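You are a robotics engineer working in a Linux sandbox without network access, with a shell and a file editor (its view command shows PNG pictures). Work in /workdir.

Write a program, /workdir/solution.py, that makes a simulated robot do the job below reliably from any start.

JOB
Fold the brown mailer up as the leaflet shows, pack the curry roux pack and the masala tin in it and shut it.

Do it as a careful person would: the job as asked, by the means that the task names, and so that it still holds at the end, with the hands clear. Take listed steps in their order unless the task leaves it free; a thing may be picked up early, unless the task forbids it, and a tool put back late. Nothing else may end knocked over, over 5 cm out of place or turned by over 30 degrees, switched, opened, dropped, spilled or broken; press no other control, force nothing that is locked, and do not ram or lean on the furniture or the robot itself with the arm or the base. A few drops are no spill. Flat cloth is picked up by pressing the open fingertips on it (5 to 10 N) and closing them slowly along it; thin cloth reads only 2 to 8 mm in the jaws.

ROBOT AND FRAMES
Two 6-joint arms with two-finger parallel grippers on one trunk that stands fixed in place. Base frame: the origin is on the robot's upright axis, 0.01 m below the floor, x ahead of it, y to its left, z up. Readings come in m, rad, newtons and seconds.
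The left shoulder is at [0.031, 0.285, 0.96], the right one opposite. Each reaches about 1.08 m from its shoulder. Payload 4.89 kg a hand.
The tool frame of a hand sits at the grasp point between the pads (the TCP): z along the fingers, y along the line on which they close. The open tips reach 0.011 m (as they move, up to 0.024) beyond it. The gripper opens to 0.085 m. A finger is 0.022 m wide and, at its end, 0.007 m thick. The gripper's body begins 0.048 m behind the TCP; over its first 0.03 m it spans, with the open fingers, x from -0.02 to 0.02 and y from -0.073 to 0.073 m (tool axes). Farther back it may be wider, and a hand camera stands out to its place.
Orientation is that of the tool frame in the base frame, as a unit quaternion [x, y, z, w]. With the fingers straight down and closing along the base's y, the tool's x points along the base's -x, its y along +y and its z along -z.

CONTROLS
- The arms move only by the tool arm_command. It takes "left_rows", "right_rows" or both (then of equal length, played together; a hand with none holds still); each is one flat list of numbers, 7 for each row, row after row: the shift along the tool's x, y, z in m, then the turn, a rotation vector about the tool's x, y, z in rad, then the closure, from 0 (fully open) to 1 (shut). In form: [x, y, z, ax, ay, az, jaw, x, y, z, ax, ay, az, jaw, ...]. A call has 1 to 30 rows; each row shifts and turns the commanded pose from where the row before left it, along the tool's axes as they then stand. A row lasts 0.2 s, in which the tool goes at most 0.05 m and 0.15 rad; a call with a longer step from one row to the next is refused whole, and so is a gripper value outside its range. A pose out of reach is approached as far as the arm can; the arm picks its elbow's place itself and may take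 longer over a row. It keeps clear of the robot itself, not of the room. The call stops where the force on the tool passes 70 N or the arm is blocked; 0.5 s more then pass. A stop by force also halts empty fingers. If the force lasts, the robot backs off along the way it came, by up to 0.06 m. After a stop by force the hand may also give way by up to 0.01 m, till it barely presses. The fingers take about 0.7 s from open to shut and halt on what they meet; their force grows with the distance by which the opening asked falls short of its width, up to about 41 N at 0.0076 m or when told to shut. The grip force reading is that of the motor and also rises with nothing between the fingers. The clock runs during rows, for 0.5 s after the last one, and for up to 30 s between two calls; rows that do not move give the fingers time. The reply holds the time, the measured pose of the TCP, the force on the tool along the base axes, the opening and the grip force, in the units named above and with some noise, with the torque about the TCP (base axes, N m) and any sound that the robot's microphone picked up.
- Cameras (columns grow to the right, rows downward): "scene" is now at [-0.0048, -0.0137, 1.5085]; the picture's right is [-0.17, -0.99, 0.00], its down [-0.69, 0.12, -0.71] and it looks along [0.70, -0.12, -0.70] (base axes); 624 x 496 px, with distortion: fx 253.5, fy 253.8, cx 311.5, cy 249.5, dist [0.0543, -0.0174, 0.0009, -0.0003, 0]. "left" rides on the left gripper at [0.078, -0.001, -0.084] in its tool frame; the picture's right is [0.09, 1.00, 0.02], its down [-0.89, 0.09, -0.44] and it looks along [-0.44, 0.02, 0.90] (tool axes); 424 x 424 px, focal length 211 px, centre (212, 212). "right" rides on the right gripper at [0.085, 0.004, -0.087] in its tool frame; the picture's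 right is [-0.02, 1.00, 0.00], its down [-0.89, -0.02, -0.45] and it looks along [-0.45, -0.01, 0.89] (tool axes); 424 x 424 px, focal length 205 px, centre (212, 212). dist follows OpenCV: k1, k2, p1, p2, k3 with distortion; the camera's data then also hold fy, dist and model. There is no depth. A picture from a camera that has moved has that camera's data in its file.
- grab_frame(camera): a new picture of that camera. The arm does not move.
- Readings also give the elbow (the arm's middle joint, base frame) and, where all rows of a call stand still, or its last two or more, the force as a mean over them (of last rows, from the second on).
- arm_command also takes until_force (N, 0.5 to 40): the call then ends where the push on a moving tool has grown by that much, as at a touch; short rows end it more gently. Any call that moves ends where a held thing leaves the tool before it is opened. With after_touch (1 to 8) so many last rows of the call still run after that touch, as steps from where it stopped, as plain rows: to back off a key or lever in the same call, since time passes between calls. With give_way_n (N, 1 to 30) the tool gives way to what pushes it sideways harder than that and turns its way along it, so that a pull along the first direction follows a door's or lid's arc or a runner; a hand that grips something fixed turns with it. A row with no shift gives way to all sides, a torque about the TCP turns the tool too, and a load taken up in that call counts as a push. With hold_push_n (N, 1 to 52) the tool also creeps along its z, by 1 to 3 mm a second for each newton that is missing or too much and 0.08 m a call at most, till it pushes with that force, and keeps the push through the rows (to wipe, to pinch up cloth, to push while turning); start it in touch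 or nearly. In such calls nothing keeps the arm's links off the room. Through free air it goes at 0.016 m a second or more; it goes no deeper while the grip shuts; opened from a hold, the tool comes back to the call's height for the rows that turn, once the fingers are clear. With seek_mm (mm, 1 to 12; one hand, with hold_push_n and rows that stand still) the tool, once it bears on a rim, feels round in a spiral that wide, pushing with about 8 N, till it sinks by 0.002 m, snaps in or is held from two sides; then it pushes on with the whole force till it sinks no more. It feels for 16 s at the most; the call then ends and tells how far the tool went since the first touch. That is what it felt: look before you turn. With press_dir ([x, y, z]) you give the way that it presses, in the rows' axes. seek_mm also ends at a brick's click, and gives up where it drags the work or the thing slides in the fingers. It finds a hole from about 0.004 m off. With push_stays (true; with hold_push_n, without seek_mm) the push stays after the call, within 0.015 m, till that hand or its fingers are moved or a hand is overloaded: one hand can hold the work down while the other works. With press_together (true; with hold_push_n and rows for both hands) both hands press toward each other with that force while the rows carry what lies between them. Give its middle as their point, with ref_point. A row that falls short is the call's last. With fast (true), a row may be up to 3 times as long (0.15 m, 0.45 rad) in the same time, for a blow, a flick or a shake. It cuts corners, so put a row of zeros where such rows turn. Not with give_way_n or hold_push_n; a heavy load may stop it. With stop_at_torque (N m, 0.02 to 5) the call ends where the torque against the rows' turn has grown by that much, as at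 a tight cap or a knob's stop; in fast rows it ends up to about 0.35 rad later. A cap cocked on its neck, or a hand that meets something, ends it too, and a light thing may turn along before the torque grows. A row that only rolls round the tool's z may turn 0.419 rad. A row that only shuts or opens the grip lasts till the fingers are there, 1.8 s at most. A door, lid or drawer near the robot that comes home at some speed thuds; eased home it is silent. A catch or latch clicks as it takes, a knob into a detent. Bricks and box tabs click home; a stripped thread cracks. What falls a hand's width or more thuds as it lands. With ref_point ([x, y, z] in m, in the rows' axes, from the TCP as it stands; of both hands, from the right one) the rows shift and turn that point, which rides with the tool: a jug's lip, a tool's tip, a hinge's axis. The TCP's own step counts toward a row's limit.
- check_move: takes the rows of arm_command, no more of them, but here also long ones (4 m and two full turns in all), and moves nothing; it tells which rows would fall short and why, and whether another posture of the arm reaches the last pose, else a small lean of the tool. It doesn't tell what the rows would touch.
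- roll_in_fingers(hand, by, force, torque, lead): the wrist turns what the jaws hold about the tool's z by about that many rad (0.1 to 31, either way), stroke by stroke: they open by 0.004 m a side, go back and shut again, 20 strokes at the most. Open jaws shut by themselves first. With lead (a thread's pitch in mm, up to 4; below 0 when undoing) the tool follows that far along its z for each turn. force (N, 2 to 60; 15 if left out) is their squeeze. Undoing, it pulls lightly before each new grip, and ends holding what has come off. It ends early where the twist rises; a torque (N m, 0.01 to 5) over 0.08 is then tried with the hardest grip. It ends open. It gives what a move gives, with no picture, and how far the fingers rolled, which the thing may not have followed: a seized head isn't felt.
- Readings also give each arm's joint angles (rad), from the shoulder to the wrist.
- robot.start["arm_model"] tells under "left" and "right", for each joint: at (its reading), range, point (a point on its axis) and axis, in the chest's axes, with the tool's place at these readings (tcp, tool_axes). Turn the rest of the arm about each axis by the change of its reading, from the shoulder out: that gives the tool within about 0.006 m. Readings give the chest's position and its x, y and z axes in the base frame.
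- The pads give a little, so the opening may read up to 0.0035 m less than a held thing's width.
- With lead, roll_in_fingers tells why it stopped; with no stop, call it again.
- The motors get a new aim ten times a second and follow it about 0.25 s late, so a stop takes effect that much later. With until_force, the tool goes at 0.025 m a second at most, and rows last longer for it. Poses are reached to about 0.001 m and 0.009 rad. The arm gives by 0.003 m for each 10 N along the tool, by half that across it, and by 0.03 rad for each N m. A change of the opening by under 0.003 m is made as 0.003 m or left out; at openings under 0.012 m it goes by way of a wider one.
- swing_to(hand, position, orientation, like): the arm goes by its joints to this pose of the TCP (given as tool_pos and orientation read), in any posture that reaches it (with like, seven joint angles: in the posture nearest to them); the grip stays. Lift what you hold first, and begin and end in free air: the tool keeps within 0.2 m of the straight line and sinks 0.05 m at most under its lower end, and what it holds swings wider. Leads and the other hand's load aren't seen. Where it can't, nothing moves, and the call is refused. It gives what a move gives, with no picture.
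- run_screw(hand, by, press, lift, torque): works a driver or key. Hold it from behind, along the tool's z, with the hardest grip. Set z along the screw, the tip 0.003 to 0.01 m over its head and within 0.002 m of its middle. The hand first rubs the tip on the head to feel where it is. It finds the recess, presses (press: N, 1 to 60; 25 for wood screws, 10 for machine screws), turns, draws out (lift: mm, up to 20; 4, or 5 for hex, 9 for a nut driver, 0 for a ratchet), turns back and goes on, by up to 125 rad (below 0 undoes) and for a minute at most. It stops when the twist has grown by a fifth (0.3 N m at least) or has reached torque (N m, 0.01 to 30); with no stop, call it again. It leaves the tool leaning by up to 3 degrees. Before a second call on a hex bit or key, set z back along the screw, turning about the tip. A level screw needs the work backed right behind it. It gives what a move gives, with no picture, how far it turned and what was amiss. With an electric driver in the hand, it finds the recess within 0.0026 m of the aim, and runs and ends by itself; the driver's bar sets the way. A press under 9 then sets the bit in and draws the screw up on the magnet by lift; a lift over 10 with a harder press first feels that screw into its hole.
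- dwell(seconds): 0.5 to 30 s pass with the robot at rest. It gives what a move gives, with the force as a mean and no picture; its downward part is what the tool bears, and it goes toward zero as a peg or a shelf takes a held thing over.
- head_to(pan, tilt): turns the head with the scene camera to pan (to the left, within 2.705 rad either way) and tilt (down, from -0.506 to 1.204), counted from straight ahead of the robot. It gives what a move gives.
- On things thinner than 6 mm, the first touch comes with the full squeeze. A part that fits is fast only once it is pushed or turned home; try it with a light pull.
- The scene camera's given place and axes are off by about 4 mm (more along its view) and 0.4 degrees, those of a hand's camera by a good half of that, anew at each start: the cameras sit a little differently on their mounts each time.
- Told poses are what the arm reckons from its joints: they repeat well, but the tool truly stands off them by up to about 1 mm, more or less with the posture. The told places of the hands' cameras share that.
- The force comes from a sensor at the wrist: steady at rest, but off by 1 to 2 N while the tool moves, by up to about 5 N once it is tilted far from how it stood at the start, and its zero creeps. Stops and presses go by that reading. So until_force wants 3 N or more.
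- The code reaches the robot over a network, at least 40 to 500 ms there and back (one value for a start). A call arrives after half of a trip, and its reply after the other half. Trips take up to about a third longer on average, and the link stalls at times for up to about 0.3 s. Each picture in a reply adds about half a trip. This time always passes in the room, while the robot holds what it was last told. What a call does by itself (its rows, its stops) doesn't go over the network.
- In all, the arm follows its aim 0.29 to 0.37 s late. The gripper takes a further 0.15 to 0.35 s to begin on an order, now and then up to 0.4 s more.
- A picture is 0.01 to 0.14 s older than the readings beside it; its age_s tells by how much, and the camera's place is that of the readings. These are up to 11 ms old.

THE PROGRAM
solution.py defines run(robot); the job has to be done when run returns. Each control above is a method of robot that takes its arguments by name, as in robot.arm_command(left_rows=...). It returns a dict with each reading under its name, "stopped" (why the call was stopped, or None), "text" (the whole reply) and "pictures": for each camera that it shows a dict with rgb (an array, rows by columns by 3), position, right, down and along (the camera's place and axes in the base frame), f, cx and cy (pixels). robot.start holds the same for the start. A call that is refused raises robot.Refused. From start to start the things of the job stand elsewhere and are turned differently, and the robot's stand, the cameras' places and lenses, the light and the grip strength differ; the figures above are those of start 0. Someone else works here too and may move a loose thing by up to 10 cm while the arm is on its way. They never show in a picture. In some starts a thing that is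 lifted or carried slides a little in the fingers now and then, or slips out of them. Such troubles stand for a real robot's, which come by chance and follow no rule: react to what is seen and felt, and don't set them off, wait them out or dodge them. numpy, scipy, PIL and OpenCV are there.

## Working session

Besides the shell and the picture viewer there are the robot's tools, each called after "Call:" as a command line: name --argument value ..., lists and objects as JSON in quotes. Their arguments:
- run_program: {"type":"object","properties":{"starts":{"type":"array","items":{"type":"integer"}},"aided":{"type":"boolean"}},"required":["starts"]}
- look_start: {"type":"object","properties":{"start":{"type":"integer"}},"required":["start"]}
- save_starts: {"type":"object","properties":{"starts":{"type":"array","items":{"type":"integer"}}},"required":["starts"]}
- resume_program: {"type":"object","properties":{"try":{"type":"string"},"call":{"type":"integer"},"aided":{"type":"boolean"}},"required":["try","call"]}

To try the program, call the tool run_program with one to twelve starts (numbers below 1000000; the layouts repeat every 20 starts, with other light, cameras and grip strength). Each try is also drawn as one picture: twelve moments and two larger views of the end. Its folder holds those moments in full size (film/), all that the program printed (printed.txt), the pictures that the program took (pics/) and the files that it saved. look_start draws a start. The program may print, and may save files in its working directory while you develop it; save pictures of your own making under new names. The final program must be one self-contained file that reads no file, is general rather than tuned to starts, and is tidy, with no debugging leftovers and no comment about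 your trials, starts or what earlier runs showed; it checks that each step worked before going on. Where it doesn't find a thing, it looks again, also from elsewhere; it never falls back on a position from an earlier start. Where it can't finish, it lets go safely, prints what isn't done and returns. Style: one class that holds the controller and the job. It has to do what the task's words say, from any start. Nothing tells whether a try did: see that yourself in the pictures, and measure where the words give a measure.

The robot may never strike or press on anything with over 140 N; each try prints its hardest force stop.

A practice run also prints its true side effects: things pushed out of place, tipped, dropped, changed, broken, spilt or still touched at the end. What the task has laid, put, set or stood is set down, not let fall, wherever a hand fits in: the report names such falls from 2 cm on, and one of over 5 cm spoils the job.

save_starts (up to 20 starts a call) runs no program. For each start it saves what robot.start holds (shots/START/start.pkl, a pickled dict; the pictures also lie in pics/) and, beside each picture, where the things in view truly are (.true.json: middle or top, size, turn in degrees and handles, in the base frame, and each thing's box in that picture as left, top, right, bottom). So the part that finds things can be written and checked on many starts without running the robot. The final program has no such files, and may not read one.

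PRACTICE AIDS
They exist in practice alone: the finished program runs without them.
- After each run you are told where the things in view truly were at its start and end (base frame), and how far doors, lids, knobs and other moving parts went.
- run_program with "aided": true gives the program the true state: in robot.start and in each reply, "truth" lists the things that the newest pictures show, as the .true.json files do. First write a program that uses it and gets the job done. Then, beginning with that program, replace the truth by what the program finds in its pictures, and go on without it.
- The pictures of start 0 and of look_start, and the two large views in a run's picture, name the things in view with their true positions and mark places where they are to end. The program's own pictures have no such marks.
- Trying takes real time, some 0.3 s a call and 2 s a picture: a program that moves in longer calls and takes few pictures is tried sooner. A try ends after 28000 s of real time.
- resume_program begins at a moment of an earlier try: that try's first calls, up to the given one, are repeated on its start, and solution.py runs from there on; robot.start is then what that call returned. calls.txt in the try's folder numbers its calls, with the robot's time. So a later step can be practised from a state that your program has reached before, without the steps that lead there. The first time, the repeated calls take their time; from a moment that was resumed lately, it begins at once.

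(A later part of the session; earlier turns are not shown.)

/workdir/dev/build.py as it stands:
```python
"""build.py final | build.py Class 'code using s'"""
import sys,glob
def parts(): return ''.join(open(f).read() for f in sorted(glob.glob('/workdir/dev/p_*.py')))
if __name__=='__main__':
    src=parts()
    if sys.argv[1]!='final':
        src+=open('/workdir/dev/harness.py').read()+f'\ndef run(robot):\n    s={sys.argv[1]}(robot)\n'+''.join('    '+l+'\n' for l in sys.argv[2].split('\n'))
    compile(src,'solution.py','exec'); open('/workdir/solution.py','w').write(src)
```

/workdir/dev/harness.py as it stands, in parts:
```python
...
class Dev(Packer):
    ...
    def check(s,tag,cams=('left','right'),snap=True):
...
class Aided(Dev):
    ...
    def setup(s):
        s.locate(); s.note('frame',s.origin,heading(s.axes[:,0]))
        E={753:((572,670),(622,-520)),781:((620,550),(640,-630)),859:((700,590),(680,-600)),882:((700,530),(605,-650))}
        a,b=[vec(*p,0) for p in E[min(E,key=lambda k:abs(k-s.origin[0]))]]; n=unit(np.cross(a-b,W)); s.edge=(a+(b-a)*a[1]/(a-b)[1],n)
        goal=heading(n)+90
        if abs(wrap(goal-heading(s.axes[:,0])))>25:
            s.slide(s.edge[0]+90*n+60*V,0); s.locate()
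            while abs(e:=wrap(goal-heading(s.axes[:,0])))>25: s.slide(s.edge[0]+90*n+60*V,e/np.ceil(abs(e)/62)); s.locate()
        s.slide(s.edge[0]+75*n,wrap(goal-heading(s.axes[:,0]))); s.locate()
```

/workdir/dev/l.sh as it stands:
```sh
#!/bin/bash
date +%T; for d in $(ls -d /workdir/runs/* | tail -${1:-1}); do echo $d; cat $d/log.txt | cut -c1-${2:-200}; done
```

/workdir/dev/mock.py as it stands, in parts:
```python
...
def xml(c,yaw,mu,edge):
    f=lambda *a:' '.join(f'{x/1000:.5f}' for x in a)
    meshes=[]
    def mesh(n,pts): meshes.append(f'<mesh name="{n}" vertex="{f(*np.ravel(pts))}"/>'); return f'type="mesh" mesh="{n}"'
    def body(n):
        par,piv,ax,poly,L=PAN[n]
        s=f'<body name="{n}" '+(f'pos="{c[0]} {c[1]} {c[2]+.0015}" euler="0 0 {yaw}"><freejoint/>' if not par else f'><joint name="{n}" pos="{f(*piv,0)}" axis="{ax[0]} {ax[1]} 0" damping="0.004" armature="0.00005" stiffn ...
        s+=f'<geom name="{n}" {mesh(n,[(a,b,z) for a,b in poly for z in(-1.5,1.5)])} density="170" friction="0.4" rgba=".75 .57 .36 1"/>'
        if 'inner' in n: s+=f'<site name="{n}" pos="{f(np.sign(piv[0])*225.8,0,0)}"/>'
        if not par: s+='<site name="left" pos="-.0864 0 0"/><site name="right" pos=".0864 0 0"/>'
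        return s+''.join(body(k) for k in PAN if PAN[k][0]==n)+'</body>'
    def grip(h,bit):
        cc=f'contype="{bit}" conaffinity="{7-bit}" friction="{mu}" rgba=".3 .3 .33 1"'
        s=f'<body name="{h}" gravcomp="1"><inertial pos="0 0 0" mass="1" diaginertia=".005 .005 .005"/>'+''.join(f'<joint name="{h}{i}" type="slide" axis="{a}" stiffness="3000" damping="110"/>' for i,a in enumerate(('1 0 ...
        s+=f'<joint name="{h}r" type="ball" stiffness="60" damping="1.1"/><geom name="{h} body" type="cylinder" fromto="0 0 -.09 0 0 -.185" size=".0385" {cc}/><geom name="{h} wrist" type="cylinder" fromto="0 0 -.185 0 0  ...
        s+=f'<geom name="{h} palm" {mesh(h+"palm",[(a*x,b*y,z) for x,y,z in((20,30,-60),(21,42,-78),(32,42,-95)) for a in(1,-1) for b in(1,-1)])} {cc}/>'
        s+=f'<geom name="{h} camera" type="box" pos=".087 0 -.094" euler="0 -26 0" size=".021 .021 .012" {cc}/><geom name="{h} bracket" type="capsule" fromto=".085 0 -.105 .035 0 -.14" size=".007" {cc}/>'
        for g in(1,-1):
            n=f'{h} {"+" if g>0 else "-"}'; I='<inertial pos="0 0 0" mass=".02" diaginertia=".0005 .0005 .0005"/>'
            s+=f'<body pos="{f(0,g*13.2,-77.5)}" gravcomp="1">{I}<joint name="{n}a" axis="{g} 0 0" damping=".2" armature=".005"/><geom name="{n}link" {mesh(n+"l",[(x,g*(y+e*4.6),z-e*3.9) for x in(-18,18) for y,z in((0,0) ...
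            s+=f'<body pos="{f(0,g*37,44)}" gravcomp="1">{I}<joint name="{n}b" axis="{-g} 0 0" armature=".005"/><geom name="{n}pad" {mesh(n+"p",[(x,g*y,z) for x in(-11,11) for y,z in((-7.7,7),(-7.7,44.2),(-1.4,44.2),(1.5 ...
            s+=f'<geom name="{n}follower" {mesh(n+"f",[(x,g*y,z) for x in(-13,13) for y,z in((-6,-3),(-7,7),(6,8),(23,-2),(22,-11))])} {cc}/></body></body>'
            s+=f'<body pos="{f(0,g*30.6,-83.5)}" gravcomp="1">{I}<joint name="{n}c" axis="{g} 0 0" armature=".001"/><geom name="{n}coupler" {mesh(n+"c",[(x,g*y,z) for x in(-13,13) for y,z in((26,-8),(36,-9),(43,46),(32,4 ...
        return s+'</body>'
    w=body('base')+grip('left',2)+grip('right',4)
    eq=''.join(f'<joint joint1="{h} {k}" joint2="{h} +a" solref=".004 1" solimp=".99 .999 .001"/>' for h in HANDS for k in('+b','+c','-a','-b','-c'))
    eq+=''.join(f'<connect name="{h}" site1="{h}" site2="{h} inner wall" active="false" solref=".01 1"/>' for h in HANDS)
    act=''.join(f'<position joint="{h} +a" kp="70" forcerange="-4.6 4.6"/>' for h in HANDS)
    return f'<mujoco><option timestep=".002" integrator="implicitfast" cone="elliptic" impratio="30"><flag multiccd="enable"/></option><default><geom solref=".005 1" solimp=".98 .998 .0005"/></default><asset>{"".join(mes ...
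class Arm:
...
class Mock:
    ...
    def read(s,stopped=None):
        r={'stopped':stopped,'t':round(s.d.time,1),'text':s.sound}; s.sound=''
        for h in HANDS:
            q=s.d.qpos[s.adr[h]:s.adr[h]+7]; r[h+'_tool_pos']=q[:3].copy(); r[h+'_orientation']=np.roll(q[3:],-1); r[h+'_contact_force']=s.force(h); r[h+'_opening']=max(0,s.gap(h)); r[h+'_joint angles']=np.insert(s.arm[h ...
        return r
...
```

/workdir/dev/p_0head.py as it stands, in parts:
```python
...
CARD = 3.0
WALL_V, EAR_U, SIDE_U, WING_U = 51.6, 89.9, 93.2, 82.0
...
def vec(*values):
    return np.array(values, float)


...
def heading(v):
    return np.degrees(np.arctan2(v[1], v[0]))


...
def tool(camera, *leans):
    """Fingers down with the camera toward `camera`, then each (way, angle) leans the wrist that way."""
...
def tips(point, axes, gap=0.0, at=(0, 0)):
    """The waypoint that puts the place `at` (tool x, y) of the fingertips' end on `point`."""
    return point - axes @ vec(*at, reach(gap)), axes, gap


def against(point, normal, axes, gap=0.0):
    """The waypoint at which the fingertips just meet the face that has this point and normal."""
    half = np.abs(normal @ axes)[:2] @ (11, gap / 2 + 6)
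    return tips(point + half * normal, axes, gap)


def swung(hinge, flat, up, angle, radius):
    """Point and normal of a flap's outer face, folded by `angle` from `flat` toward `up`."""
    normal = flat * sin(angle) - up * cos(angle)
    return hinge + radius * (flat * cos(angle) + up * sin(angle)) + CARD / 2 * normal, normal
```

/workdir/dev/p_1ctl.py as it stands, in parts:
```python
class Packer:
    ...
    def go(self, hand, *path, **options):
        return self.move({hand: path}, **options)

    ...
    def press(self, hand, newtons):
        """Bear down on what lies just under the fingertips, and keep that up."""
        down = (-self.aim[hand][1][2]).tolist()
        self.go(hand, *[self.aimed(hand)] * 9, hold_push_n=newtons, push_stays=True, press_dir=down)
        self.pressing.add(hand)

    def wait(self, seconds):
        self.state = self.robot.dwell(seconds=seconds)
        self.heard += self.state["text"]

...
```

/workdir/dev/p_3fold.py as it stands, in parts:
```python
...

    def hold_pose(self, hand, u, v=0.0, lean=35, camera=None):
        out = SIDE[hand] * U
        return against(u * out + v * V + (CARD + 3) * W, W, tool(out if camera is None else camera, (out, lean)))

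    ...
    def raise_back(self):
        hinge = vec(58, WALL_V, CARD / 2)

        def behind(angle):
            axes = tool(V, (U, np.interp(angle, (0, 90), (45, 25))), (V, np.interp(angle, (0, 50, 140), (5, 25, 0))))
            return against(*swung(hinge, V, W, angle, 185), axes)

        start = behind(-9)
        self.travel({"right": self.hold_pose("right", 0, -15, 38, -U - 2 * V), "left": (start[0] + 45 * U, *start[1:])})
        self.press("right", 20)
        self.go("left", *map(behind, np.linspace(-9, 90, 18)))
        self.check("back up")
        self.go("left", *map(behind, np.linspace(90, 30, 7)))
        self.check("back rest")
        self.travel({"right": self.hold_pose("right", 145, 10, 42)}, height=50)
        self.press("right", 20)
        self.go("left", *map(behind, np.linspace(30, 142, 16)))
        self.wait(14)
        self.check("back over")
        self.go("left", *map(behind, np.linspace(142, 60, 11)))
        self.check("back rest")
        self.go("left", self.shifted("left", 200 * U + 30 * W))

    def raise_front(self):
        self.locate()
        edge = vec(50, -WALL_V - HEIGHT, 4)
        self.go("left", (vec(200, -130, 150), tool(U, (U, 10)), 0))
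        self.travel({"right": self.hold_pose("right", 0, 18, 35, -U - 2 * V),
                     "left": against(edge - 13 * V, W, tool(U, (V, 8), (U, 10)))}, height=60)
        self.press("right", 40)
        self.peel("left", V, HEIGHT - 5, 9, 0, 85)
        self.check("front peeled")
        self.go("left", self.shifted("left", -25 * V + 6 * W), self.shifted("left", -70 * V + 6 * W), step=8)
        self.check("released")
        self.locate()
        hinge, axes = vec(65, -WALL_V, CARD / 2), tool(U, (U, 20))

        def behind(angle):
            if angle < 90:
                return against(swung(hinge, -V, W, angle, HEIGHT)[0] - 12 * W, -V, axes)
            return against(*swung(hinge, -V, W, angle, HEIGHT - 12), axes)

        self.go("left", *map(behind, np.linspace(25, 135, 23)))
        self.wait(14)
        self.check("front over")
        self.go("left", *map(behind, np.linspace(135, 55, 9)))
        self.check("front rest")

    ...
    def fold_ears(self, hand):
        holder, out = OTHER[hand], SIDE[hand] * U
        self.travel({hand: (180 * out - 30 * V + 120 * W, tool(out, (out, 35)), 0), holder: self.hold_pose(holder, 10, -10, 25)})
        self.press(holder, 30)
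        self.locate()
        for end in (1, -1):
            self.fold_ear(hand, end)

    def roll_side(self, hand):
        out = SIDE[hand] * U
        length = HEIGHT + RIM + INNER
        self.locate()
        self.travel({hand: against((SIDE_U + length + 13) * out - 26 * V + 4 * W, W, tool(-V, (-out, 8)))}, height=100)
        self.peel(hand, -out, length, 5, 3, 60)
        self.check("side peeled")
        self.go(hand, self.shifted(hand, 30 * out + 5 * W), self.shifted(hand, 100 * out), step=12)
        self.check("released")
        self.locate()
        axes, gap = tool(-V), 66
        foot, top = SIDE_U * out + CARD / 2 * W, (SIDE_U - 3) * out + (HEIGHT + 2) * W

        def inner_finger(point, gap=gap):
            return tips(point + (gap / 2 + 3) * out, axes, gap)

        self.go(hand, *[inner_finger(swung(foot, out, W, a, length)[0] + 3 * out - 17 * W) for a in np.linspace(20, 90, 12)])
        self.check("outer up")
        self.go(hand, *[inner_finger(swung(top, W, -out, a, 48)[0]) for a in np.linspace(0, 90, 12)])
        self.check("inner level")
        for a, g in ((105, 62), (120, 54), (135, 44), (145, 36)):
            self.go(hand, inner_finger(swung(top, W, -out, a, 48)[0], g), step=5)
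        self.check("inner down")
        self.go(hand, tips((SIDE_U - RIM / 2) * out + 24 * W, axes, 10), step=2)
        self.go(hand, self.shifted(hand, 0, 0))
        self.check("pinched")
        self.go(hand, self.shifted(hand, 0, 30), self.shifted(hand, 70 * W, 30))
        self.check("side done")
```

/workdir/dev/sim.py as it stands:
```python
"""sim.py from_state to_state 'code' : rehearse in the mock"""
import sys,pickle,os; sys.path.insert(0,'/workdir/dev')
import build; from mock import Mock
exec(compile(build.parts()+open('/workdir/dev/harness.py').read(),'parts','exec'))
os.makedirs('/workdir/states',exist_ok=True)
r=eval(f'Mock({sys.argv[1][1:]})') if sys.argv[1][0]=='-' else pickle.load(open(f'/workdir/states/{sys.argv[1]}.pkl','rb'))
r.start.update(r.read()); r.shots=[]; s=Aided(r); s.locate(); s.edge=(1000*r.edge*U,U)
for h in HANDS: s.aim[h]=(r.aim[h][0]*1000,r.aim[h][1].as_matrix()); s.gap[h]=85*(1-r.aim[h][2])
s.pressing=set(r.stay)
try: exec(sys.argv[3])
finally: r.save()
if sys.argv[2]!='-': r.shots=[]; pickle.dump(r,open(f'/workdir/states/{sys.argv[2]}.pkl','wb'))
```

```bash
cd /workdir && python3 - <<'E'
s=open('dev/p_3fold.py').read()
s=s.replace("self.hold_pose(\"right\", 0, -15, 38, -U - 2 * V)","self.hold_pose(\"right\", -20, -10, 25)").replace("self.hold_pose(\"right\", 0, 18, 35, -U - 2 * V)","self.hold_pose(\"right\", 0, 38, 30)")
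s=s.replace('''        self.go("left", (vec(200, -130, 150), tool(U, (U, 10)), 0))\n''','')
s=s.replace('self.press("right", 20)','self.press("right", 30)').replace("np.linspace(-9, 90, 18)","np.linspace(-9, 80, 17)").replace("np.linspace(90, 30, 7)","np.linspace(80, 30, 7)").replace('''        self.check("back up")''','''        self.wait(4)\n        self.check("back up")''')
s=s.replace("lean=35, camera=None","lean=25").replace("out if camera is None else camera","out")
open('dev/p_3fold.py','w').write(s)
s=open('dev/harness.py').read()
s=s.replace("goal=heading(n)+90","goal=90")
open('dev/harness.py','w').write(s)
E
python3 dev/sim.py - a 's.raise_front()
if s.T["front wall"]["now"]<60: r.preset({"front wall":135})
s.raise_back()' | cut -c1-170; python3 dev/sim.py a b 's.quiet=True; s.fold_ears("left"); s.fold_ears("right"); s.quiet=False; s.check("ears")' | cut -c1-170;  python3 dev/sim.py b c 's.az=-20; s.el=20; s.roll_side("right")'
```

```text
    push 5 [  54.3 -114.9   26.4] [  0.7 -10.    1.5]
    peeled [0. 0. 0.]
[19.0] front peeled: F=16 | [0.3 1.3 1.5] yaw 1 tilt 0 Fl [0. 0. 0.] Fr [-0.5  2.8 39.8] gaps 0.0 0.0
        l-pad|Fwall:14 l-pad|table:35 r+pad|base:26 r-pad|base:26 {'arms': 180}
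[21.3] released:  | [0.3 1.2 1.2] yaw 1 tilt 0 Fl [0. 0. 0.] Fr [-0.6  1.8 43.3] gaps 0.0 0.0
        r+pad|base:28 r-pad|base:25 {'arms': 184}
[26.8] front over: F=132 | [ 1.7 -0.2  1.5] yaw 1 tilt 0 Fl [-2.3 17.5 24.2] Fr [ 2.6 -0.5 40.1] gaps 0.0 0.0
        l-pad|Fwall:50 r+pad|base:27 r-pad|base:22 {'arms': 196}
[28.8] front rest: F=42 | [1.5 0.3 1.5] yaw 1 tilt 0 Fl [  3.2 -20.6  20.3] Fr [ 1.5  0.9 40. ] gaps 0.0 0.0
        l+pad|Fwall:26 l-pad|Fwall:45 r+pad|base:22 r-pad|base:20 router|rFear:1 {'arms': 196}
[40.7] back up: F=80 B=1 | [-0.2 -0.5  1.5] yaw 6 tilt 0 Fl [0. 0. 0.] Fr [-1.3  0.5 29.8] gaps 0.0 0.0
        l-pad|tuck flap:4 r+pad|base:25 r-pad|base:25 {'arms': 197, 'left LOW': 60}
[42.3] back rest:  | [-0.  -0.6  1.5] yaw 6 tilt 0 Fl [0. 0. 0.] Fr [-0.7  0.2 29.4] gaps 0.0 0.0
        r+pad|base:25 r-pad|base:25 {'arms': 248}
[51.4] back over: LT=1 | [ 0.9 -1.3  1.6] yaw 6 tilt 0 Fl [0. 0. 0.] Fr [ 1.9 -0.5 28.4] gaps 0.0 0.0
        r+pad|louter:19 r-pad|louter:20 {'arms': 299}
[53.8] back rest:  | [ 1.  -1.9  1.7] yaw 6 tilt 0 Fl [0. 0. 0.] Fr [ 2.8 -3.  11.3] gaps 0.0 0.0
        r+pad|louter:19 r-pad|louter:20 {'arms': 390}
[116.3] ears: F=80 B=1 lfe=95 rfe=95 | [ 0.  -0.2  1.5] yaw 1 tilt 0 Fl [ 0.4 -0.3 30.2] Fr [0. 0. 0.] gaps 0.0 0.0
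         {}
    push 3 [-226.3  -26.    24.6] [-6.3 -0.2  0.2]
    peeled [ 0. -0. -0.]
[132.5] side peeled: F=80 B=1 lfe=95 rfe=95 LO=9 LT=3 LI=2 | [1.2 0.2 1.5] yaw 0 tilt 0 Fl [ 0.9 -0.1 30. ] Fr [0. 0. 0.] gaps 0.0 0.0
        l+pad|base:25 l-pad|base:26 r-pad|linner:11 r-pad|table:3 {'arms': 243, 'right UNREACHED': 27, 'right q': [0.2, 0.95, 0.87, 1.81, 1.71, -3.05]}
[134.6] released:  | [1.  0.2 1.4] yaw 0 tilt 0 Fl [ 0.3 -0.  30.4] Fr [0. 0. 0.] gaps 0.0 0.0
        l+pad|base:20 l-pad|base:21 {'right UNREACHED': 36, 'right q': [0.09, 0.89, 0.96, 1.86, 1.71, -3.05], 'arms': 253}
[137.6] outer up:  | [-0.1  0.   1.3] yaw 0 tilt 0 Fl [ 0.2  0.  35.2] Fr [0. 0. 0.] gaps 0.0 66.0
        l+pad|base:23 l-pad|base:22 {'right UNREACHED': 51, 'right q': [0.2, 0.87, 1.0, 1.87, 1.57, -3.05], 'arms': 233}
[140.3] inner level:  | [-0.1  0.   1.5] yaw 0 tilt 0 Fl [ 0.1 -0.  30.3] Fr [0. 0. 0.] gaps 0.0 66.0
        l+pad|base:25 l-pad|base:26 {'right UNREACHED': 2, 'right q': [0.21, 0.88, 1.0, 1.88, 1.57, -3.05], 'arms': 162}
[143.0] inner down:  | [-0.2  0.   1.4] yaw 0 tilt 0 Fl [ 0.1 -0.  30.5] Fr [0. 0. 0.] gaps 0.0 35.9
        l+pad|base:14 l-pad|base:16 {'arms': 153}
[144.5] pinched: lfe=90 | [-0.2  0.1  1.6] yaw 0 tilt 0 Fl [-0.1  0.3 27.9] Fr [-0.5  0.1 -0.8] gaps 0.0 2.5
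        l+pad|base:14 l-pad|base:16 r+pad|lFear:42 r-pad|lFear:42 {'arms': 155}
[145.4] side done: lfe=95 | [-0.2  0.1  1.5] yaw 0 tilt 0 Fl [ 0.1  0.  29.8] Fr [0. 0. 0.] gaps 0.0 30.0
        l+pad|base:17 l-pad|base:18 {'arms': 160}
```

View /workdir/pics/m.png

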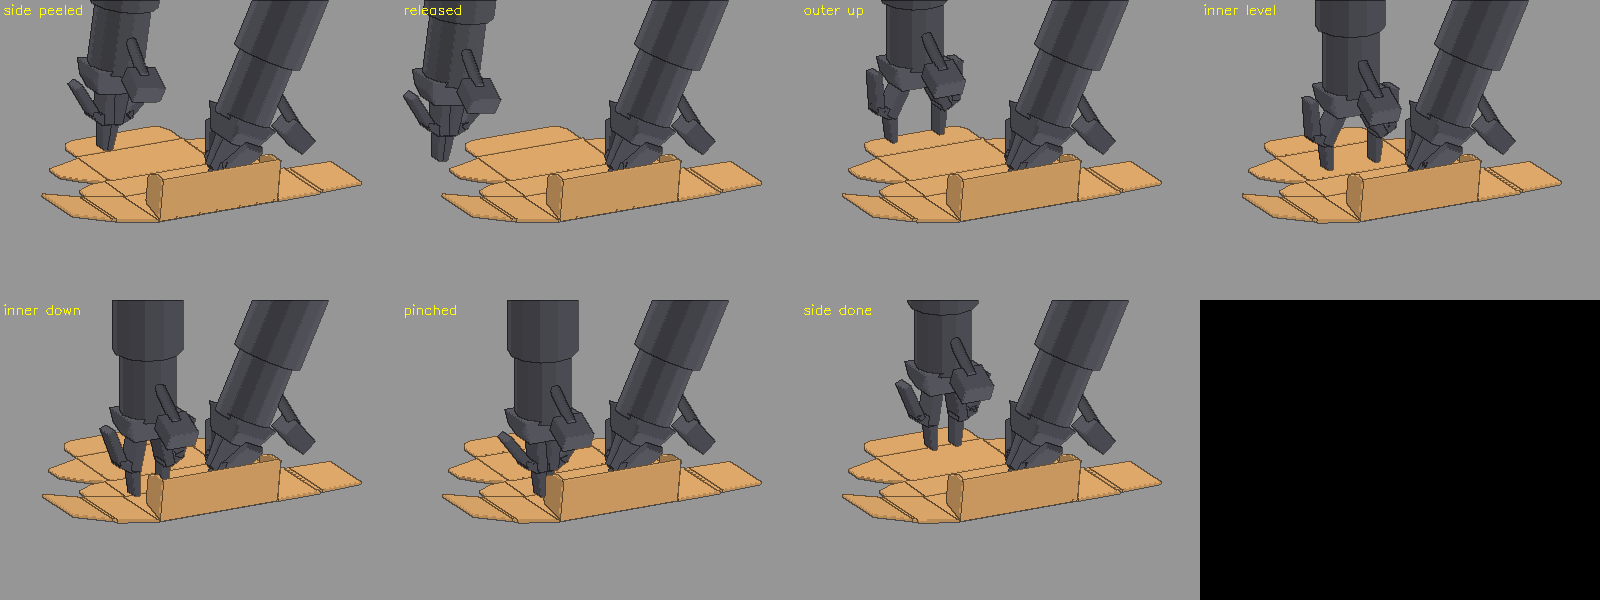

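```bash
cd /workdir && python3 - <<'E'
s=open('dev/mock.py').read()
s=s.replace('impratio="30"><flag','impratio="100"><flag').replace("mu=.9","mu=1.1")
open('dev/mock.py','w').write(s)
s=open('dev/p_3fold.py').read()
s=s.replace("behind(-9)","behind(-17)").replace("np.linspace(-9, 80, 17)","np.linspace(-17, 80, 18)")
s=s.replace("tool(-V, (-out, 8))","tool(0.2 * out - V, (-out, 8))")
s=s.replace('''        axes, gap = tool(-V), 66
''','''        gap = 66
''').replace('''            return tips(point + (gap / 2 + 3) * out, axes, gap)''','''            roll = np.interp(point @ out, (100, 220), (0, 0.3))
            return tips(point + (gap / 2 + 3) * out, tool(roll * out - V), gap)''').replace("24 * W, axes, 10)","24 * W, tool(-V), 10)")
s=s.replace("self.hold_pose(holder, 10, -10, 25)","self.hold_pose(holder, 15, -8, 25)")
open('dev/p_3fold.py','w').write(s)
E
python3 dev/sim.py - a 's.raise_front()
if s.T["front wall"]["now"]<60: r.preset({"front wall":135})
s.raise_back()' | cut -c1-170; python3 dev/sim.py a b 's.quiet=True; s.fold_ears("left"); s.fold_ears("right"); s.quiet=False; s.check("ears")' | cut -c1-170;  python3 dev/sim.py b c 's.az=-20; s.el=20; s.roll_side("right")'
```

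```text
    push 3 [  54.1 -115.1   26. ] [  2.4 -19.4   7.4]
    peeled [0. 0. 0.]
[17.3] front peeled:  | [0.2 0.6 1.3] yaw 0 tilt 0 Fl [0. 0. 0.] Fr [-0.8  1.8 49.8] gaps 0.0 0.0
        l-pad|Fwall:21 l-pad|table:34 r+pad|base:26 r-pad|base:26 {'arms': 182}
[19.6] released:  | [0.2 0.5 1.5] yaw 0 tilt 0 Fl [0. 0. 0.] Fr [-0.5  1.3 39.5] gaps 0.0 0.0
        r+pad|base:28 r-pad|base:22 {'arms': 185}
[25.1] front over:  | [-0.  -0.1  1.4] yaw 0 tilt 0 Fl [0. 0. 0.] Fr [-0.5  1.  39. ] gaps 2.7 0.0
        r+pad|base:28 r-pad|base:24 {'arms': 196}
[27.2] front rest:  | [-0.  -0.2  1.4] yaw 0 tilt 0 Fl [0. 0. 0.] Fr [-0.5  0.9 38.9] gaps 0.0 0.0
        r+pad|base:22 r-pad|base:22 {'arms': 196}
[39.2] back up: F=80 | [-1.7 -1.   1.4] yaw 6 tilt 0 Fl [0. 0. 0.] Fr [-1.5  0.6 29.4] gaps 2.7 0.0
        l-coupler|tuck flap:6 l-pad|tuck flap:5 r+pad|base:21 r-pad|base:21 {'arms': 198, 'left LOW': 34}
[40.9] back rest:  | [-1.5 -1.2  1.5] yaw 6 tilt 0 Fl [0. 0. 0.] Fr [-0.4  1.1  4.2] gaps 0.0 0.0
        r+pad|base:18 r-pad|base:17 {'arms': 248}
[49.9] back over: LT=1 | [-0.5 -2.   1.6] yaw 6 tilt 0 Fl [0. 0. 0.] Fr [ 1.9 -0.3 34.5] gaps 2.7 0.0
        r+pad|base:1 r+pad|louter:26 r-pad|base:2 r-pad|louter:26 {'arms': 300}
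[52.4] back rest:  | [-0.5 -2.8  1.7] yaw 5 tilt 0 Fl [0. 0. 0.] Fr [ 2.7 -2.7 10.8] gaps 0.0 0.0
        r+pad|louter:17 r-pad|louter:18 {'arms': 390}
[115.0] ears: F=80 lfe=95 rfe=95 | [0.1 0.2 1.5] yaw 0 tilt 0 Fl [ 0.3  0.5 30.3] Fr [0. 0. 0.] gaps 0.0 0.0
         {}
    push 1 [-229.6  -26.1   24.9] [-7.  -0.2  0.1]
    peeled [-2.  -1.1  1.1]
[129.4] side peeled: F=80 lfe=95 rfe=95 LO=46 LT=16 LI=15 | [ 0.1 -0.   1.6] yaw 0 tilt 0 Fl [ 0.6  0.3 30.2] Fr [-2.  -1.1  1.1] gaps 0.0 0.0
        l+pad|base:21 l-pad|base:20 r-pad|linner:7 r-pad|table:3 {'arms': 251}
[131.4] released: LO=20 LT=5 LI=4 | [-0.  -0.1  1.5] yaw 0 tilt 0 Fl [ 0.3  0.1 29.9] Fr [0. 0. 0.] gaps 0.0 0.0
        l+pad|base:23 l-pad|base:22 {'arms': 260}
[134.5] outer up: LO=81 LT=11 LI=10 | [-0.  -0.   1.5] yaw 0 tilt 0 Fl [ 0.3  0.1 30. ] Fr [-0.9 -0.8  1.1] gaps 0.0 66.0
        l+pad|base:20 l-pad|base:21 r-pad|linner:5 {'arms': 239}
[137.1] inner level: lfe=106 LO=93 LT=74 LI=14 | [-0.  -0.1  1.5] yaw 0 tilt 0 Fl [ 0.3 -0.2 30.9] Fr [-0.7 -2.2  2.1] gaps 0.0 66.0
        l+pad|base:15 l-pad|base:16 louter|lFear:16 r-pad|linner:3 {'arms': 168}
[139.9] inner down: F=82 lfe=89 LO=88 LT=88 LI=61 | [-1.5  0.3  1.4] yaw 0 tilt 0 Fl [-1.5 -0.4 34.4] Fr [ 1.  -0.8  4.2] gaps 0.0 36.1
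        l+pad|base:25 l-pad|base:25 linner|lFear:13 lwall top|lFear:17 r-pad|linner:6 {'arms': 159}
    t 140.9 TEXT ['click']
[141.3] pinched: LO=90 LI=93 | [-1.5  0.2  1.5] yaw 0 tilt 0 Fl [-1.4 -0.7 30. ] Fr [-1.5 -0.7  2.5] gaps 0.0 9.2
        l+pad|base:15 l-pad|base:16 linner|lFear:3 louter|lFear:1 lwall top|lFear:7 r+pad|louter:40 r-pad|linner:38 {'arms': 161, 'left CLICK': 1}
[142.3] side done: F=83 LI=92 | [-1.4  0.2  1.5] yaw 0 tilt 0 Fl [-1.3 -0.8 29.7] Fr [0. 0. 0.] gaps 0.0 30.0
        l+pad|base:15 l-pad|base:16 linner|lFear:1 lwall top|lFear:2 {'arms': 166}
```

```bash
cd /workdir && python3 dev/sim.py - - 's.az=170;s.el=10
hinge = vec(58, WALL_V, CARD / 2)
def behind(angle):
    axes = tool(V, (U, np.interp(angle, (0, 90), (45, 25))), (V, np.interp(angle, (0, 50, 140), (5, 25, 0))))
    return against(*swung(hinge, V, W, angle, 185), axes)
start = behind(-17)
s.travel({"right": s.hold_pose("right", -20, -10, 25), "left": (start[0] + 45 * U, *start[1:])}); s.press("right",30); s.check("a")
for a in (-17,-11,-6,0,6,12,18): s.go("left",behind(a)); s.check(str(a))' | cut -c1-150
```

```text
[6.1] a:  | [-0.  -0.   1.5] yaw 0 tilt 0 Fl [0. 0. 0.] Fr [-0.2  0.1 30. ] gaps 0.0 0.0
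        r+pad|base:15 r-pad|base:15 {'arms': 339, 'left LOW': 34}
[6.7] -17:  | [-1.3 -1.1  1.4] yaw 2 tilt 0 Fl [ 6.9 -1.4 -0.4] Fr [-3.4 -1.9 40.5] gaps 3.1 0.0
        l-coupler|tuck flap:8 r+pad|base:21 r-pad|base:20 {'left LOW': 34, 'arms': 321}
[7.2] -11:  | [-1.5 -0.9  1.5] yaw 2 tilt 0 Fl [0. 0. 0.] Fr [-3.2 -1.2 30. ] gaps 0.0 0.0
        r+pad|base:16 r-pad|base:15 {'left LOW': 54, 'arms': 320}
[7.6] -6:  | [-1.7 -1.1  1.5] yaw 3 tilt 0 Fl [0. 0. 0.] Fr [-3.6 -1.4 30.1] gaps 0.0 0.0
        r+pad|base:16 r-pad|base:15 {'arms': 320}
[8.1] 0:  | [-2.6 -1.7  1.5] yaw 6 tilt 0 Fl [0. 0. 0.] Fr [-5.  -1.5 30.1] gaps 1.5 0.0
        l-pad|tuck flap:6 r+pad|base:28 r-pad|base:19 {'arms': 319}
[8.5] 6:  | [-2.6 -1.7  1.5] yaw 6 tilt 0 Fl [0. 0. 0.] Fr [-5.  -1.5 30.1] gaps 0.0 0.0
        r+pad|base:16 r-pad|base:14 {'arms': 319}
[8.9] 12:  | [-2.6 -1.7  1.5] yaw 6 tilt 0 Fl [0. 0. 0.] Fr [-4.9 -1.5 30.1] gaps 2.8 0.0
        r+pad|base:16 r-pad|base:14 {'arms': 319}
[9.4] 18:  | [-2.6 -1.7  1.5] yaw 6 tilt 0 Fl [0. 0. 0.] Fr [-4.9 -1.5 30.1] gaps 0.0 0.0
        r+pad|base:16 r-pad|base:14 {'arms': 312}
```

View /workdir/pics/m.png

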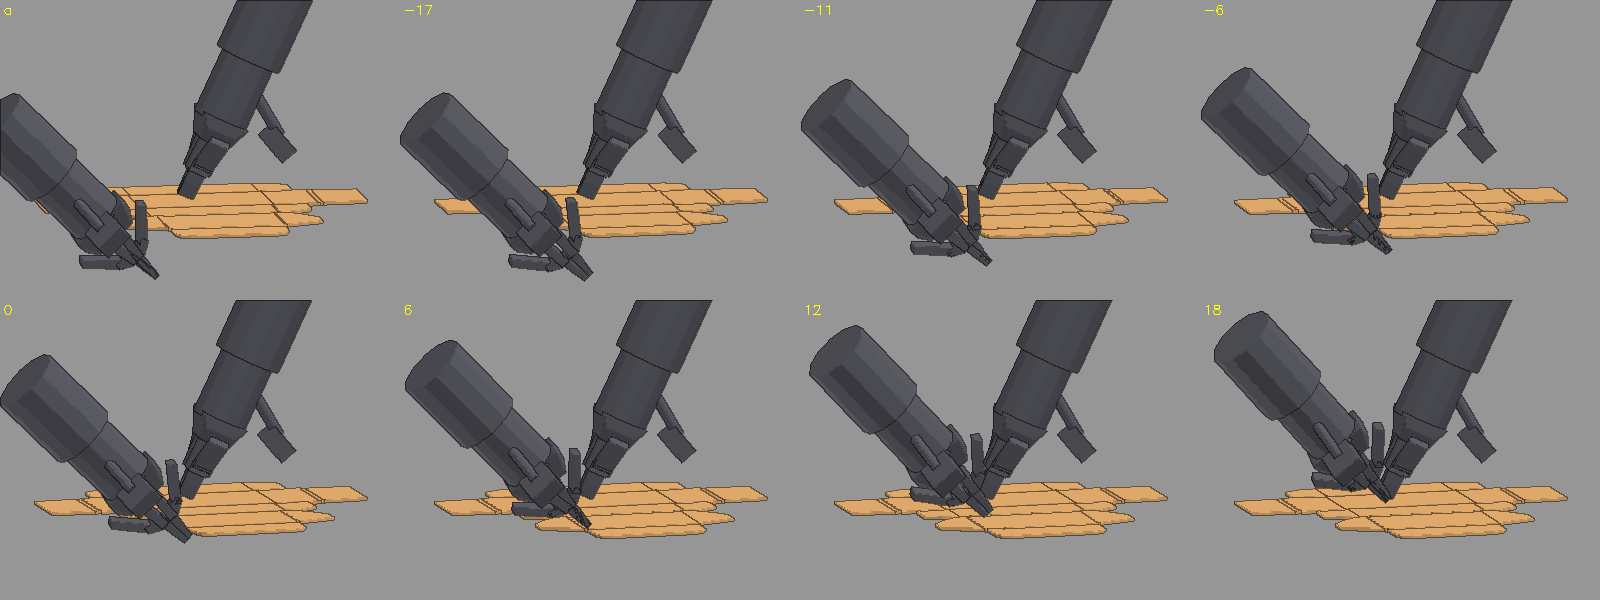

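```bash
cd /workdir && python3 - <<'E'
s=open('dev/p_3fold.py').read()
s=s.replace("hinge = vec(58, WALL_V, CARD / 2)","hinge = vec(10, WALL_V, CARD / 2)")
s=s.replace("axes = tool(V, (U, np.interp(angle, (0, 90), (45, 25))), (V, np.interp(angle, (0, 50, 140), (5, 25, 0))))","axes = tool(V, (V, np.interp(angle, (0, 60, 140), (38, 38, 0))), (U, np.interp(angle, (0, 60), (0, 20))))")
s=s.replace("angle, 185), axes)","angle, 198), axes)").replace("behind(-17)","behind(-10)").replace("np.linspace(-17, 80, 18)","np.linspace(-10, 80, 19)").replace("start[0] + 45 * U","start[0] + 45 * V")
s=s.replace('self.hold_pose("right", -20, -10, 25)','self.hold_pose("right", -5, -8, 25)').replace("        start = behind(-10)","        self.locate()\n        start = behind(-10)")
open('dev/p_3fold.py','w').write(s)
E
python3 dev/sim.py - a 'r.preset({"front wall":135})
s.raise_back()' | cut -c1-170; python3 dev/sim.py a b 's.quiet=True; s.fold_ears("left"); s.fold_ears("right"); s.quiet=False; s.check("ears")' | cut -c1-170;  python3 dev/sim.py b c 's.az=-20; s.el=20; s.roll_side("right")'
```

```text
[11.2] back up: F=80 B=68 lid=14 tuck=4 | [-0.2 -5.   1.5] yaw 0 tilt 0 Fl [-0.   1.1  0.9] Fr [-0.3 -7.2 29.6] gaps 0.0 0.0
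        l+follower|tuck flap:14 l-follower|tuck flap:16 l-pad|tuck flap:2 r+pad|base:24 r-pad|base:22 {'arms': 208, 'left LOW': 66}
[12.9] back rest: B=34 lid=6 tuck=2 | [-0.2 -5.   1.5] yaw 0 tilt 0 Fl [0. 0. 0.] Fr [-0.3 -6.8 29.5] gaps 0.0 0.0
        l-pad|tuck flap:1 r+pad|base:16 r-pad|base:14 {'arms': 208}
[21.7] back over: B=130 lid=14 tuck=4 | [-0.2 -4.7  1.6] yaw -1 tilt 0 Fl [-0.5 -0.2  1.1] Fr [-0.3  0.1 26.5] gaps 0.0 0.0
        l+pad|tuck flap:1 l-pad|tuck flap:1 r+pad|louter:27 r-pad|louter:27 {'arms': 258}
[24.2] back rest: B=76 lid=8 tuck=2 | [-0.2 -5.   1.5] yaw -1 tilt 0 Fl [0. 0. 0.] Fr [-0.7 -0.2 43.2] gaps 0.0 0.0
        l+pad|tuck flap:1 r+pad|louter:21 r-pad|louter:22 {'arms': 347}
[87.3] ears: F=80 B=76 lfe=95 rfe=96 lbe=93 rbe=94 lid=8 tuck=2 | [0.3 0.5 1.5] yaw 0 tilt 0 Fl [ 0.7  0.7 30. ] Fr [0. 0. 0.] gaps 0.0 0.0
         {}
    push 1 [-229.6  -26.1   24.9] [-7.1  0.1  0.2]
    peeled [-2.  -1.3  1.1]
[101.6] side peeled: F=80 B=76 lfe=95 rfe=96 lbe=93 rbe=94 LO=46 LT=16 LI=14 lid=8 tuck=2 | [ 0.1 -0.1  1.6] yaw 0 tilt 0 Fl [ 1.1  0.4 30.1] Fr [-2.  -1.3  1.1] gaps 0.0 0.0
        l+pad|base:25 l-pad|base:26 r-pad|linner:7 r-pad|table:3 {'arms': 250}
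[103.6] released: LO=20 LT=5 LI=4 | [ 0.1 -0.2  1.5] yaw 0 tilt 0 Fl [ 0.9  0.2 29.7] Fr [0. 0. 0.] gaps 0.0 0.0
        l+pad|base:15 l-pad|base:16 {'arms': 260}
[106.7] outer up: LO=81 LT=11 LI=10 | [-0.1 -0.   1.6] yaw 0 tilt 0 Fl [ 0.7 -0.  30. ] Fr [-0.9 -0.8  1. ] gaps 0.0 66.0
        l+pad|base:15 l-pad|base:16 r-pad|linner:5 {'arms': 239}
[109.3] inner level: lfe=106 lbe=103 LO=93 LT=70 LI=18 | [-0.1 -0.1  1.5] yaw 0 tilt 0 Fl [ 0.6 -0.1 29.8] Fr [-1.  -1.3  2.9] gaps 0.0 66.0
        l+pad|base:15 l-pad|base:16 louter|lBear:3 louter|lFear:13 lwall top|lBear:11 r-pad|linner:3 {'arms': 167}
[112.1] inner down: lfe=89 lbe=89 LO=88 LI=81 | [-0.3 -0.4  1.5] yaw 0 tilt 0 Fl [ 0.1 -0.8 29.9] Fr [ 0.9 -0.6  2.8] gaps 0.0 36.1
        l+pad|base:15 l-pad|base:16 linner|lBear:12 louter|lBear:1 louter|lFear:5 lwall top|lBear:23 r-pad|linner:4 {'arms': 158}
[113.6] pinched: lbe=90 LO=90 LT=66 LI=114 | [-0.3 -0.6  1.5] yaw 0 tilt 0 Fl [ 0.2 -1.3 28.7] Fr [-0.9 -0.9  3.7] gaps 0.0 8.7
        l+pad|base:15 l-pad|base:16 linner|lBear:52 linner|lFear:10 louter|lBear:1 louter|lFear:2 lwall top|lBear:112 lwall top|lFear:1 r+pad|louter:45 r-pad|linner:42 {'arms': 161}
[114.5] side done: lfe=95 lbe=93 LO=51 LT=39 LI=60 | [-0.3 -0.6  1.5] yaw 0 tilt 0 Fl [ 0.2 -1.1 26.9] Fr [0. 0. 0.] gaps 0.0 30.0
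        l+pad|base:20 l-pad|base:18 linner|lBear:5 linner|lFear:1 louter|lBear:2 lwall top|lBear:2 r-pad|linner:3 {'arms': 166}
```

```bash
cd /workdir && python3 - <<'E'
s=open('dev/p_3fold.py').read()
s=s.replace('''            return against(*swung(hinge, V, W, angle, 198), axes)''','''            if angle < 52:
                return tips(swung(hinge, V, W, angle, 217)[0] + 22 * axes[:, 2], axes, at=(-11, 0))
            return against(*swung(hinge, V, W, angle, 195), axes)''').replace("behind(-10)","behind(-2)").replace("np.linspace(-10, 80, 19)","np.linspace(-2, 90, 19)").replace("np.linspace(80, 30, 7)","np.linspace(90, 30, 7)").replace("start[0] + 45 * V","start[0] + 35 * V").replace("142","146")
s=s.replace("(U, np.interp(angle, (0, 60), (0, 20)))","(U, np.interp(angle, (50, 90), (0, 20)))")
open('dev/p_3fold.py','w').write(s)
E
python3 dev/sim.py - a 'r.preset({"front wall":135})
s.raise_back()' | cut -c1-170; python3 dev/build.py Aided 's.setup(); s.raise_front(); s.raise_back(); s.fold_ears("left"); s.fold_ears("right"); s.roll_side("right")'
```

```text
[11.0] back up: F=80 B=80 lid=12 tuck=3 | [-0.1 -1.3  1.5] yaw 0 tilt 0 Fl [0. 0. 0.] Fr [-0.3 -3.8 29.3] gaps 0.5 0.0
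        l+pad|tuck flap:6 l-pad|tuck flap:7 r+pad|base:22 r-pad|base:22 {'arms': 198}
[12.7] back rest: B=41 lid=6 tuck=1 | [-0.1 -1.2  1.5] yaw 0 tilt 0 Fl [0. 0. 0.] Fr [-0.3 -3.6 29.6] gaps 0.0 0.0
        l-pad|tuck flap:1 r+pad|base:17 r-pad|base:15 {'arms': 198}
[21.5] back over: B=134 LT=1 lid=16 tuck=4 | [-0.1 -1.7  1.7] yaw 0 tilt 0 Fl [0. 0. 0.] Fr [-0.1  0.1 28.6] gaps 0.5 0.0
        l+pad|tuck flap:1 l-pad|tuck flap:1 lBear|base:4 louter|lBear:2 r+pad|louter:25 r-pad|louter:26 rBear|base:4 router|rBear:2 {'arms': 252}
[24.0] back rest: B=78 lid=9 tuck=2 | [-0.  -2.2  1.5] yaw -1 tilt 0 Fl [0. 0. 0.] Fr [-0.3 -0.1 39.6] gaps 0.0 0.0
        l+pad|tuck flap:2 lBear|base:2 louter|lBear:1 r+pad|louter:19 r-pad|louter:20 rBear|base:2 router|rBear:1 {'arms': 344}
```

Call:
run_program --starts '[6]' --aided true

```text
start 6: the program ran to its end; ended at 292 s after 149 calls; force stops 0; side effects: order box is still touched; picture: runs/011_start6/film.png
truly, at the start (base frame, m): brown mailer middle [0.781, -0.068, 0.736], turned 97.0 degrees; curry roux pack middle [1.017, 0.334, 0.744], turned -8.0 degrees; brown mailer inside top [0.777, -0.069, 0.738], turned 97.0 degrees; masala tin middle [0.876, -0.341, 0.744], turned 128.0 degrees; brown mailer left lid wing middle [0.63, -0.191, 0.736], turned to 0.0 degrees (shut 90.0, open 0.0); brown mailer left back ear middle [0.713, -0.189, 0.736], turned to 0.0 degrees (shut 90.0, open 0.0); brown mailer left wall top middle [0.799, -0.227, 0.736], turned to -0.0 degrees (shut 90.0, open 0.0); brown mailer left inner wall middle [0.803, -0.261, 0.736], turned to -0.0 degrees (shut 90.0, open 0.0); brown mailer left outer wall middle [0.795, -0.192, 0.736], turned to -0.0 degrees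 (shut 90.0, open 0.0); brown mailer lid middle [0.618, -0.087, 0.736], turned to -0.0 degrees (shut 90.0, open 0.0); brown mailer back wall middle [0.698, -0.078, 0.736], turned to -0.0 degrees (shut 90.0, open 0.0); brown mailer tuck flap middle [0.541, -0.096, 0.736], turned to -0.0 degrees (shut 90.0, open 0.0); brown mailer left front ear middle [0.875, -0.171, 0.736], turned to -0.0 degrees (shut 90.0, open 0.0); brown mailer front wall middle [0.863, -0.059, 0.736], turned to 0.0 degrees (shut 90.0, open 0.0); brown mailer right lid wing middle [0.606, 0.018, 0.736], turned to 0.0 degrees (shut 90.0, open 0.0); brown mailer right back ear middle [0.687, 0.034, 0.736], turned to 0.0 degrees (shut 90.0, open 0.0)
truly, at the end (base frame, m): brown mailer middle [0.754, -0.007, 0.736], turned 92.0 degrees; curry roux pack middle [1.017, 0.334, 0.744], turned -8.0 degrees; brown mailer inside top [0.75, -0.007, 0.738], turned 92.0 degrees; masala tin middle [0.876, -0.341, 0.744], turned 128.0 degrees; brown mailer front wall middle [0.816, -0.005, 0.766], turned to 70.4 degrees (shut 90.0, open 0.0); brown mailer right front ear middle [0.792, 0.082, 0.772], turned to 95.3 degrees (shut 90.0, open 0.0); brown mailer back wall middle [0.691, -0.009, 0.766], turned to 69.2 degrees (shut 90.0, open 0.0); brown mailer right back ear middle [0.71, 0.079, 0.772], turned to 95.6 degrees (shut 90.0, open 0.0); brown mailer left front ear middle [0.797, -0.096, 0.772], turned to 90.7 degrees (shut 90.0, open 0.0); brown mailer left back ear middle [0.716, -0.098, 0.772], turned to 90.6 degrees (shut 90.0, open 0.0); brown mailer left lid wing middle [0.666, -0.115, 0.842], turned to -0.4 degrees (shut 90.0, open 0.0); brown mailer right outer wall middle [0.75, 0.118, 0.736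], turned to 0.0 degrees (shut 90.0, open 0.0); brown mailer left outer wall middle [0.758, -0.132, 0.736], turned to 0.3 degrees (shut 90.0, open 0.0); brown mailer lid middle [0.663, -0.01, 0.842], turned to 0.6 degrees (shut 90.0, open 0.0); brown mailer left wall top middle [0.759, -0.167, 0.737], turned to 2.6 degrees (shut 90.0, open 0.0); brown mailer right wall top middle [0.749, 0.152, 0.736], turned to 0.0 degrees (shut 90.0, open 0.0)
truly, parts that move: brown mailer left lid wing turns from 90 (shut) to 0 (open) degrees: 0 at the start, -0.4 to 0 on the way, -0.4 at the end; brown mailer left back ear turns from 90 (shut) to 0 (open) degrees: 0 at the start, -3.2 to 159.3 on the way, 90.6 at the end; brown mailer left wall top turns from 90 (shut) to 0 (open) degrees: -0 at the start, -0 to 2.6 on the way, 2.6 at the end; brown mailer left inner wall turns from 90 (shut) to 0 (open) degrees: -0 at the start, -1.6 to 0.1 on the way, -1.6 at the end; brown mailer left outer wall turns from 90 (shut) to 0 (open) degrees: -0 at the start, -0.1 to 0.3 on the way, 0.3 at the end; brown mailer lid turns from 90 (shut) to 0 (open) degrees: -0 at the start, -0.3 to 12.7 on the way, 0.6 at the end; brown mailer back wall turns from 90 (shut) to 0 (open) degrees: -0 at the start, -0 to 136.8 on the way, 69.2 at the end; brown mailer tuck flap turns from 90 (shut) to 0 (open) degrees: -0 at the start, -0 to 3.9 on the way, 1.5 at the end
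```

```bash
cd /workdir && dev/l.sh
```

```text
12:09:10
/workdir/runs/011_start6
    frame [781.  -68.1 735. ] 96.6605619996569
    astray {'left': array([ 0.7, -0.3, -0.7]), 'right': array([ 1. , -0.3, -0. ])}
[10.0] slid:  | [63.  21.9  1. ] yaw -5 tilt 0 Fl [-3.7 -0.6  9.7] Fr [-4.1 -1.3 12.3] gaps 0.0 0.0
[11.6] let go:  | [-8.3 -5.7  1. ] yaw 2 tilt 0 Fl [-0.2  0.5 -0.3] Fr [-0.1  1.2  1.4] gaps 0.0 0.0
    push 4 [  55.1 -116.2   25.7] [ -1.4 -11.6  -1.6]
    peeled [ 0.1 -1.1 -2.2]
[36.5] front peeled: F=22 | [-0.  -0.6  1. ] yaw 0 tilt 0 Fl [-0.1 -0.2  0.3] Fr [-0.7 10.9 39.3] gaps 0.0 0.0
[39.7] released:  | [-0.  -0.6  1. ] yaw 0 tilt 0 Fl [-0.3  0.3  0.5] Fr [-0.8 10.9 39.2] gaps 0.0 0.0
[60.4] front over: F=133 | [-0.2  0.2  1. ] yaw 0 tilt 0 Fl [-0.1 -1.2  2. ] Fr [-0.4  9.6 39.2] gaps 0.0 0.0
[63.4] front rest: F=79 | [-0.2 -0.8  1. ] yaw 0 tilt 0 Fl [-0.4  0.8  0.4] Fr [-0.6  9.6 39.5] gaps 0.0 0.0
[83.7] back up: B=83 lid=10 tuck=4 | [-0.3 -0.4  1. ] yaw 0 tilt 0 Fl [-0.3  1.2  1.1] Fr [-1.   8.2 29.7] gaps 0.0 0.0
[86.3] back rest: B=42 lid=1 tuck=1 | [-0.3 -0.4  1. ] yaw 0 tilt 0 Fl [-0.8 -0.6  0.1] Fr [-1.2  8.4 30.1] gaps 0.0 0.0
    astray {'right': array([ 0.4,  1.2, -0.7])}
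[113.0] back over: B=137 lbe=-3 lid=12 tuck=3 | [-0.3 -0.4  1. ] yaw 0 tilt 0 Fl [-0.1  0.6  1.9] Fr [ 1.9  8.7 29.2] gaps 0.0 0.0
[116.4] back rest: B=79 lbe=-1 rbe=-1 lid=1 tuck=2 | [-0.3 -0.4  1. ] yaw 0 tilt 0 Fl [-0.5 -0.6  0.1] Fr [ 2.3  8.2 29.2] gaps 0.0 0.0
    astray {'left': array([-0.9, -0.8,  0.5])}
[136.1] ear 60: B=85 rbe=61 | [-0.  -0.1  1. ] yaw 0 tilt 0 Fl [ 0.5  2.  -0.3] Fr [-0.9  9.8 29.8] gaps 0.0 0.0
[151.8] ear over: B=69 rbe=160 rw=-1 | [-0.  -0.1  1. ] yaw 0 tilt 0 Fl [-0.4  0.   1.5] Fr [-1.   8.8 29.5] gaps 0.0 0.0
[156.1] ear rest: rbe=96 | [-0.  -0.1  1. ] yaw 0 tilt 0 Fl [-0.9  1.   0.3] Fr [-1.1  8.5 29.5] gaps 0.0 0.0
    astray {'left': array([-1.3, -0.9, -0.2])}
[164.9] ear 60: F=85 rfe=61 | [-0.  -1.1  1. ] yaw 0 tilt 0 Fl [ 0.8 -0.2  0.5] Fr [-0.9  7.1 29.3] gaps 0.0 0.0
[179.8] ear over: F=70 rfe=160 | [-0.  -1.1  1. ] yaw 0 tilt 0 Fl [-0.7  1.2  0.9] Fr [-0.6  6.2 29.5] gaps 0.0 0.0
[184.0] ear rest: rfe=95 | [-0.  -1.1  1. ] yaw 0 tilt 0 Fl [-0.8  0.5  0.6] Fr [-0.8  6.2 29.5] gaps 0.0 0.0
    astray {'right': array([ 0.9,  0.4, -0.2])}
    astray {'right': array([-1.4,  0. ,  0.7])}
[202.7] ear 60: B=86 lbe=61 | [-0.  -0.1  1. ] yaw 0 tilt 0 Fl [ 1.9  8.9 30. ] Fr [-0.5  2.6  1.7] gaps 0.0 0.0
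[217.6] ear over: B=69 lbe=159 | [-0.  -0.1  1. ] yaw 0 tilt 0 Fl [ 1.5  7.2 29.5] Fr [-1.1 -0.3  2.2] gaps 0.0 0.0
[221.8] ear rest: lbe=95 | [-0.  -0.1  1. ] yaw 0 tilt 0 Fl [ 2.1  6.7 29.7] Fr [0.7 1.  2.6] gaps 0.0 0.0
[229.6] ear 60: F=84 lfe=62 | [-0.  -0.1  1. ] yaw 0 tilt 0 Fl [ 1.6  6.9 29.9] Fr [-1.3 -0.4  1.8] gaps 0.0 0.0
[244.5] ear over: F=70 lfe=160 | [-0.  -0.1  1. ] yaw 0 tilt 0 Fl [ 1.1  5.9 29.2] Fr [0.2 1.9 2.1] gaps 0.0 0.0
[248.7] ear rest: lfe=95 | [-0.  -1.1  1. ] yaw 0 tilt 0 Fl [ 1.5  5.9 29.5] Fr [0.9 1.  1.5] gaps 0.0 0.0
    push 2 [-227.2  -26.4   24.3] [-6.3  1.2  0.6]
    peeled [ 1.   0.3 -1. ]
[269.2] side peeled: LT=3 LI=-2 | [ 0.4 -0.4  1. ] yaw 0 tilt 0 Fl [ 1.1  5.2 29. ] Fr [-0.4  0.8  1.1] gaps 0.0 0.0
[272.2] released:  | [ 0.4 -0.4  1. ] yaw 0 tilt 0 Fl [ 1.1  5.  29.2] Fr [-0.4 -0.4  0.8] gaps 0.0 0.0
[276.2] outer up:  | [ 0.3 -0.2  1. ] yaw 0 tilt 0 Fl [ 0.4  4.5 28.7] Fr [-0.5  0.7  1.1] gaps 0.0 67.0
[279.8] inner level:  | [ 0.3 -0.2  1. ] yaw 0 tilt 0 Fl [ 0.7  4.6 28.9] Fr [-0.2  0.3  1.4] gaps 0.0 67.0
[285.3] inner down:  | [ 0.3 -0.2  1. ] yaw 0 tilt 0 Fl [ 0.7  4.6 28.7] Fr [ 0.2 -0.   1.7] gaps 0.0 35.6
[288.7] pinched: lfe=92 lbe=92 | [ 0.3 -0.2  1. ] yaw 0 tilt 0 Fl [ 0.5  4.4 29. ] Fr [0.7 1.1 1.6] gaps 0.0 2.9
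[291.1] side done: lbe=91 | [ 0.3 -0.2  1. ] yaw 0 tilt 0 Fl [ 0.6  4.  28.3] Fr [0.7 0.5 0.8] gaps 0.0 29.9
```

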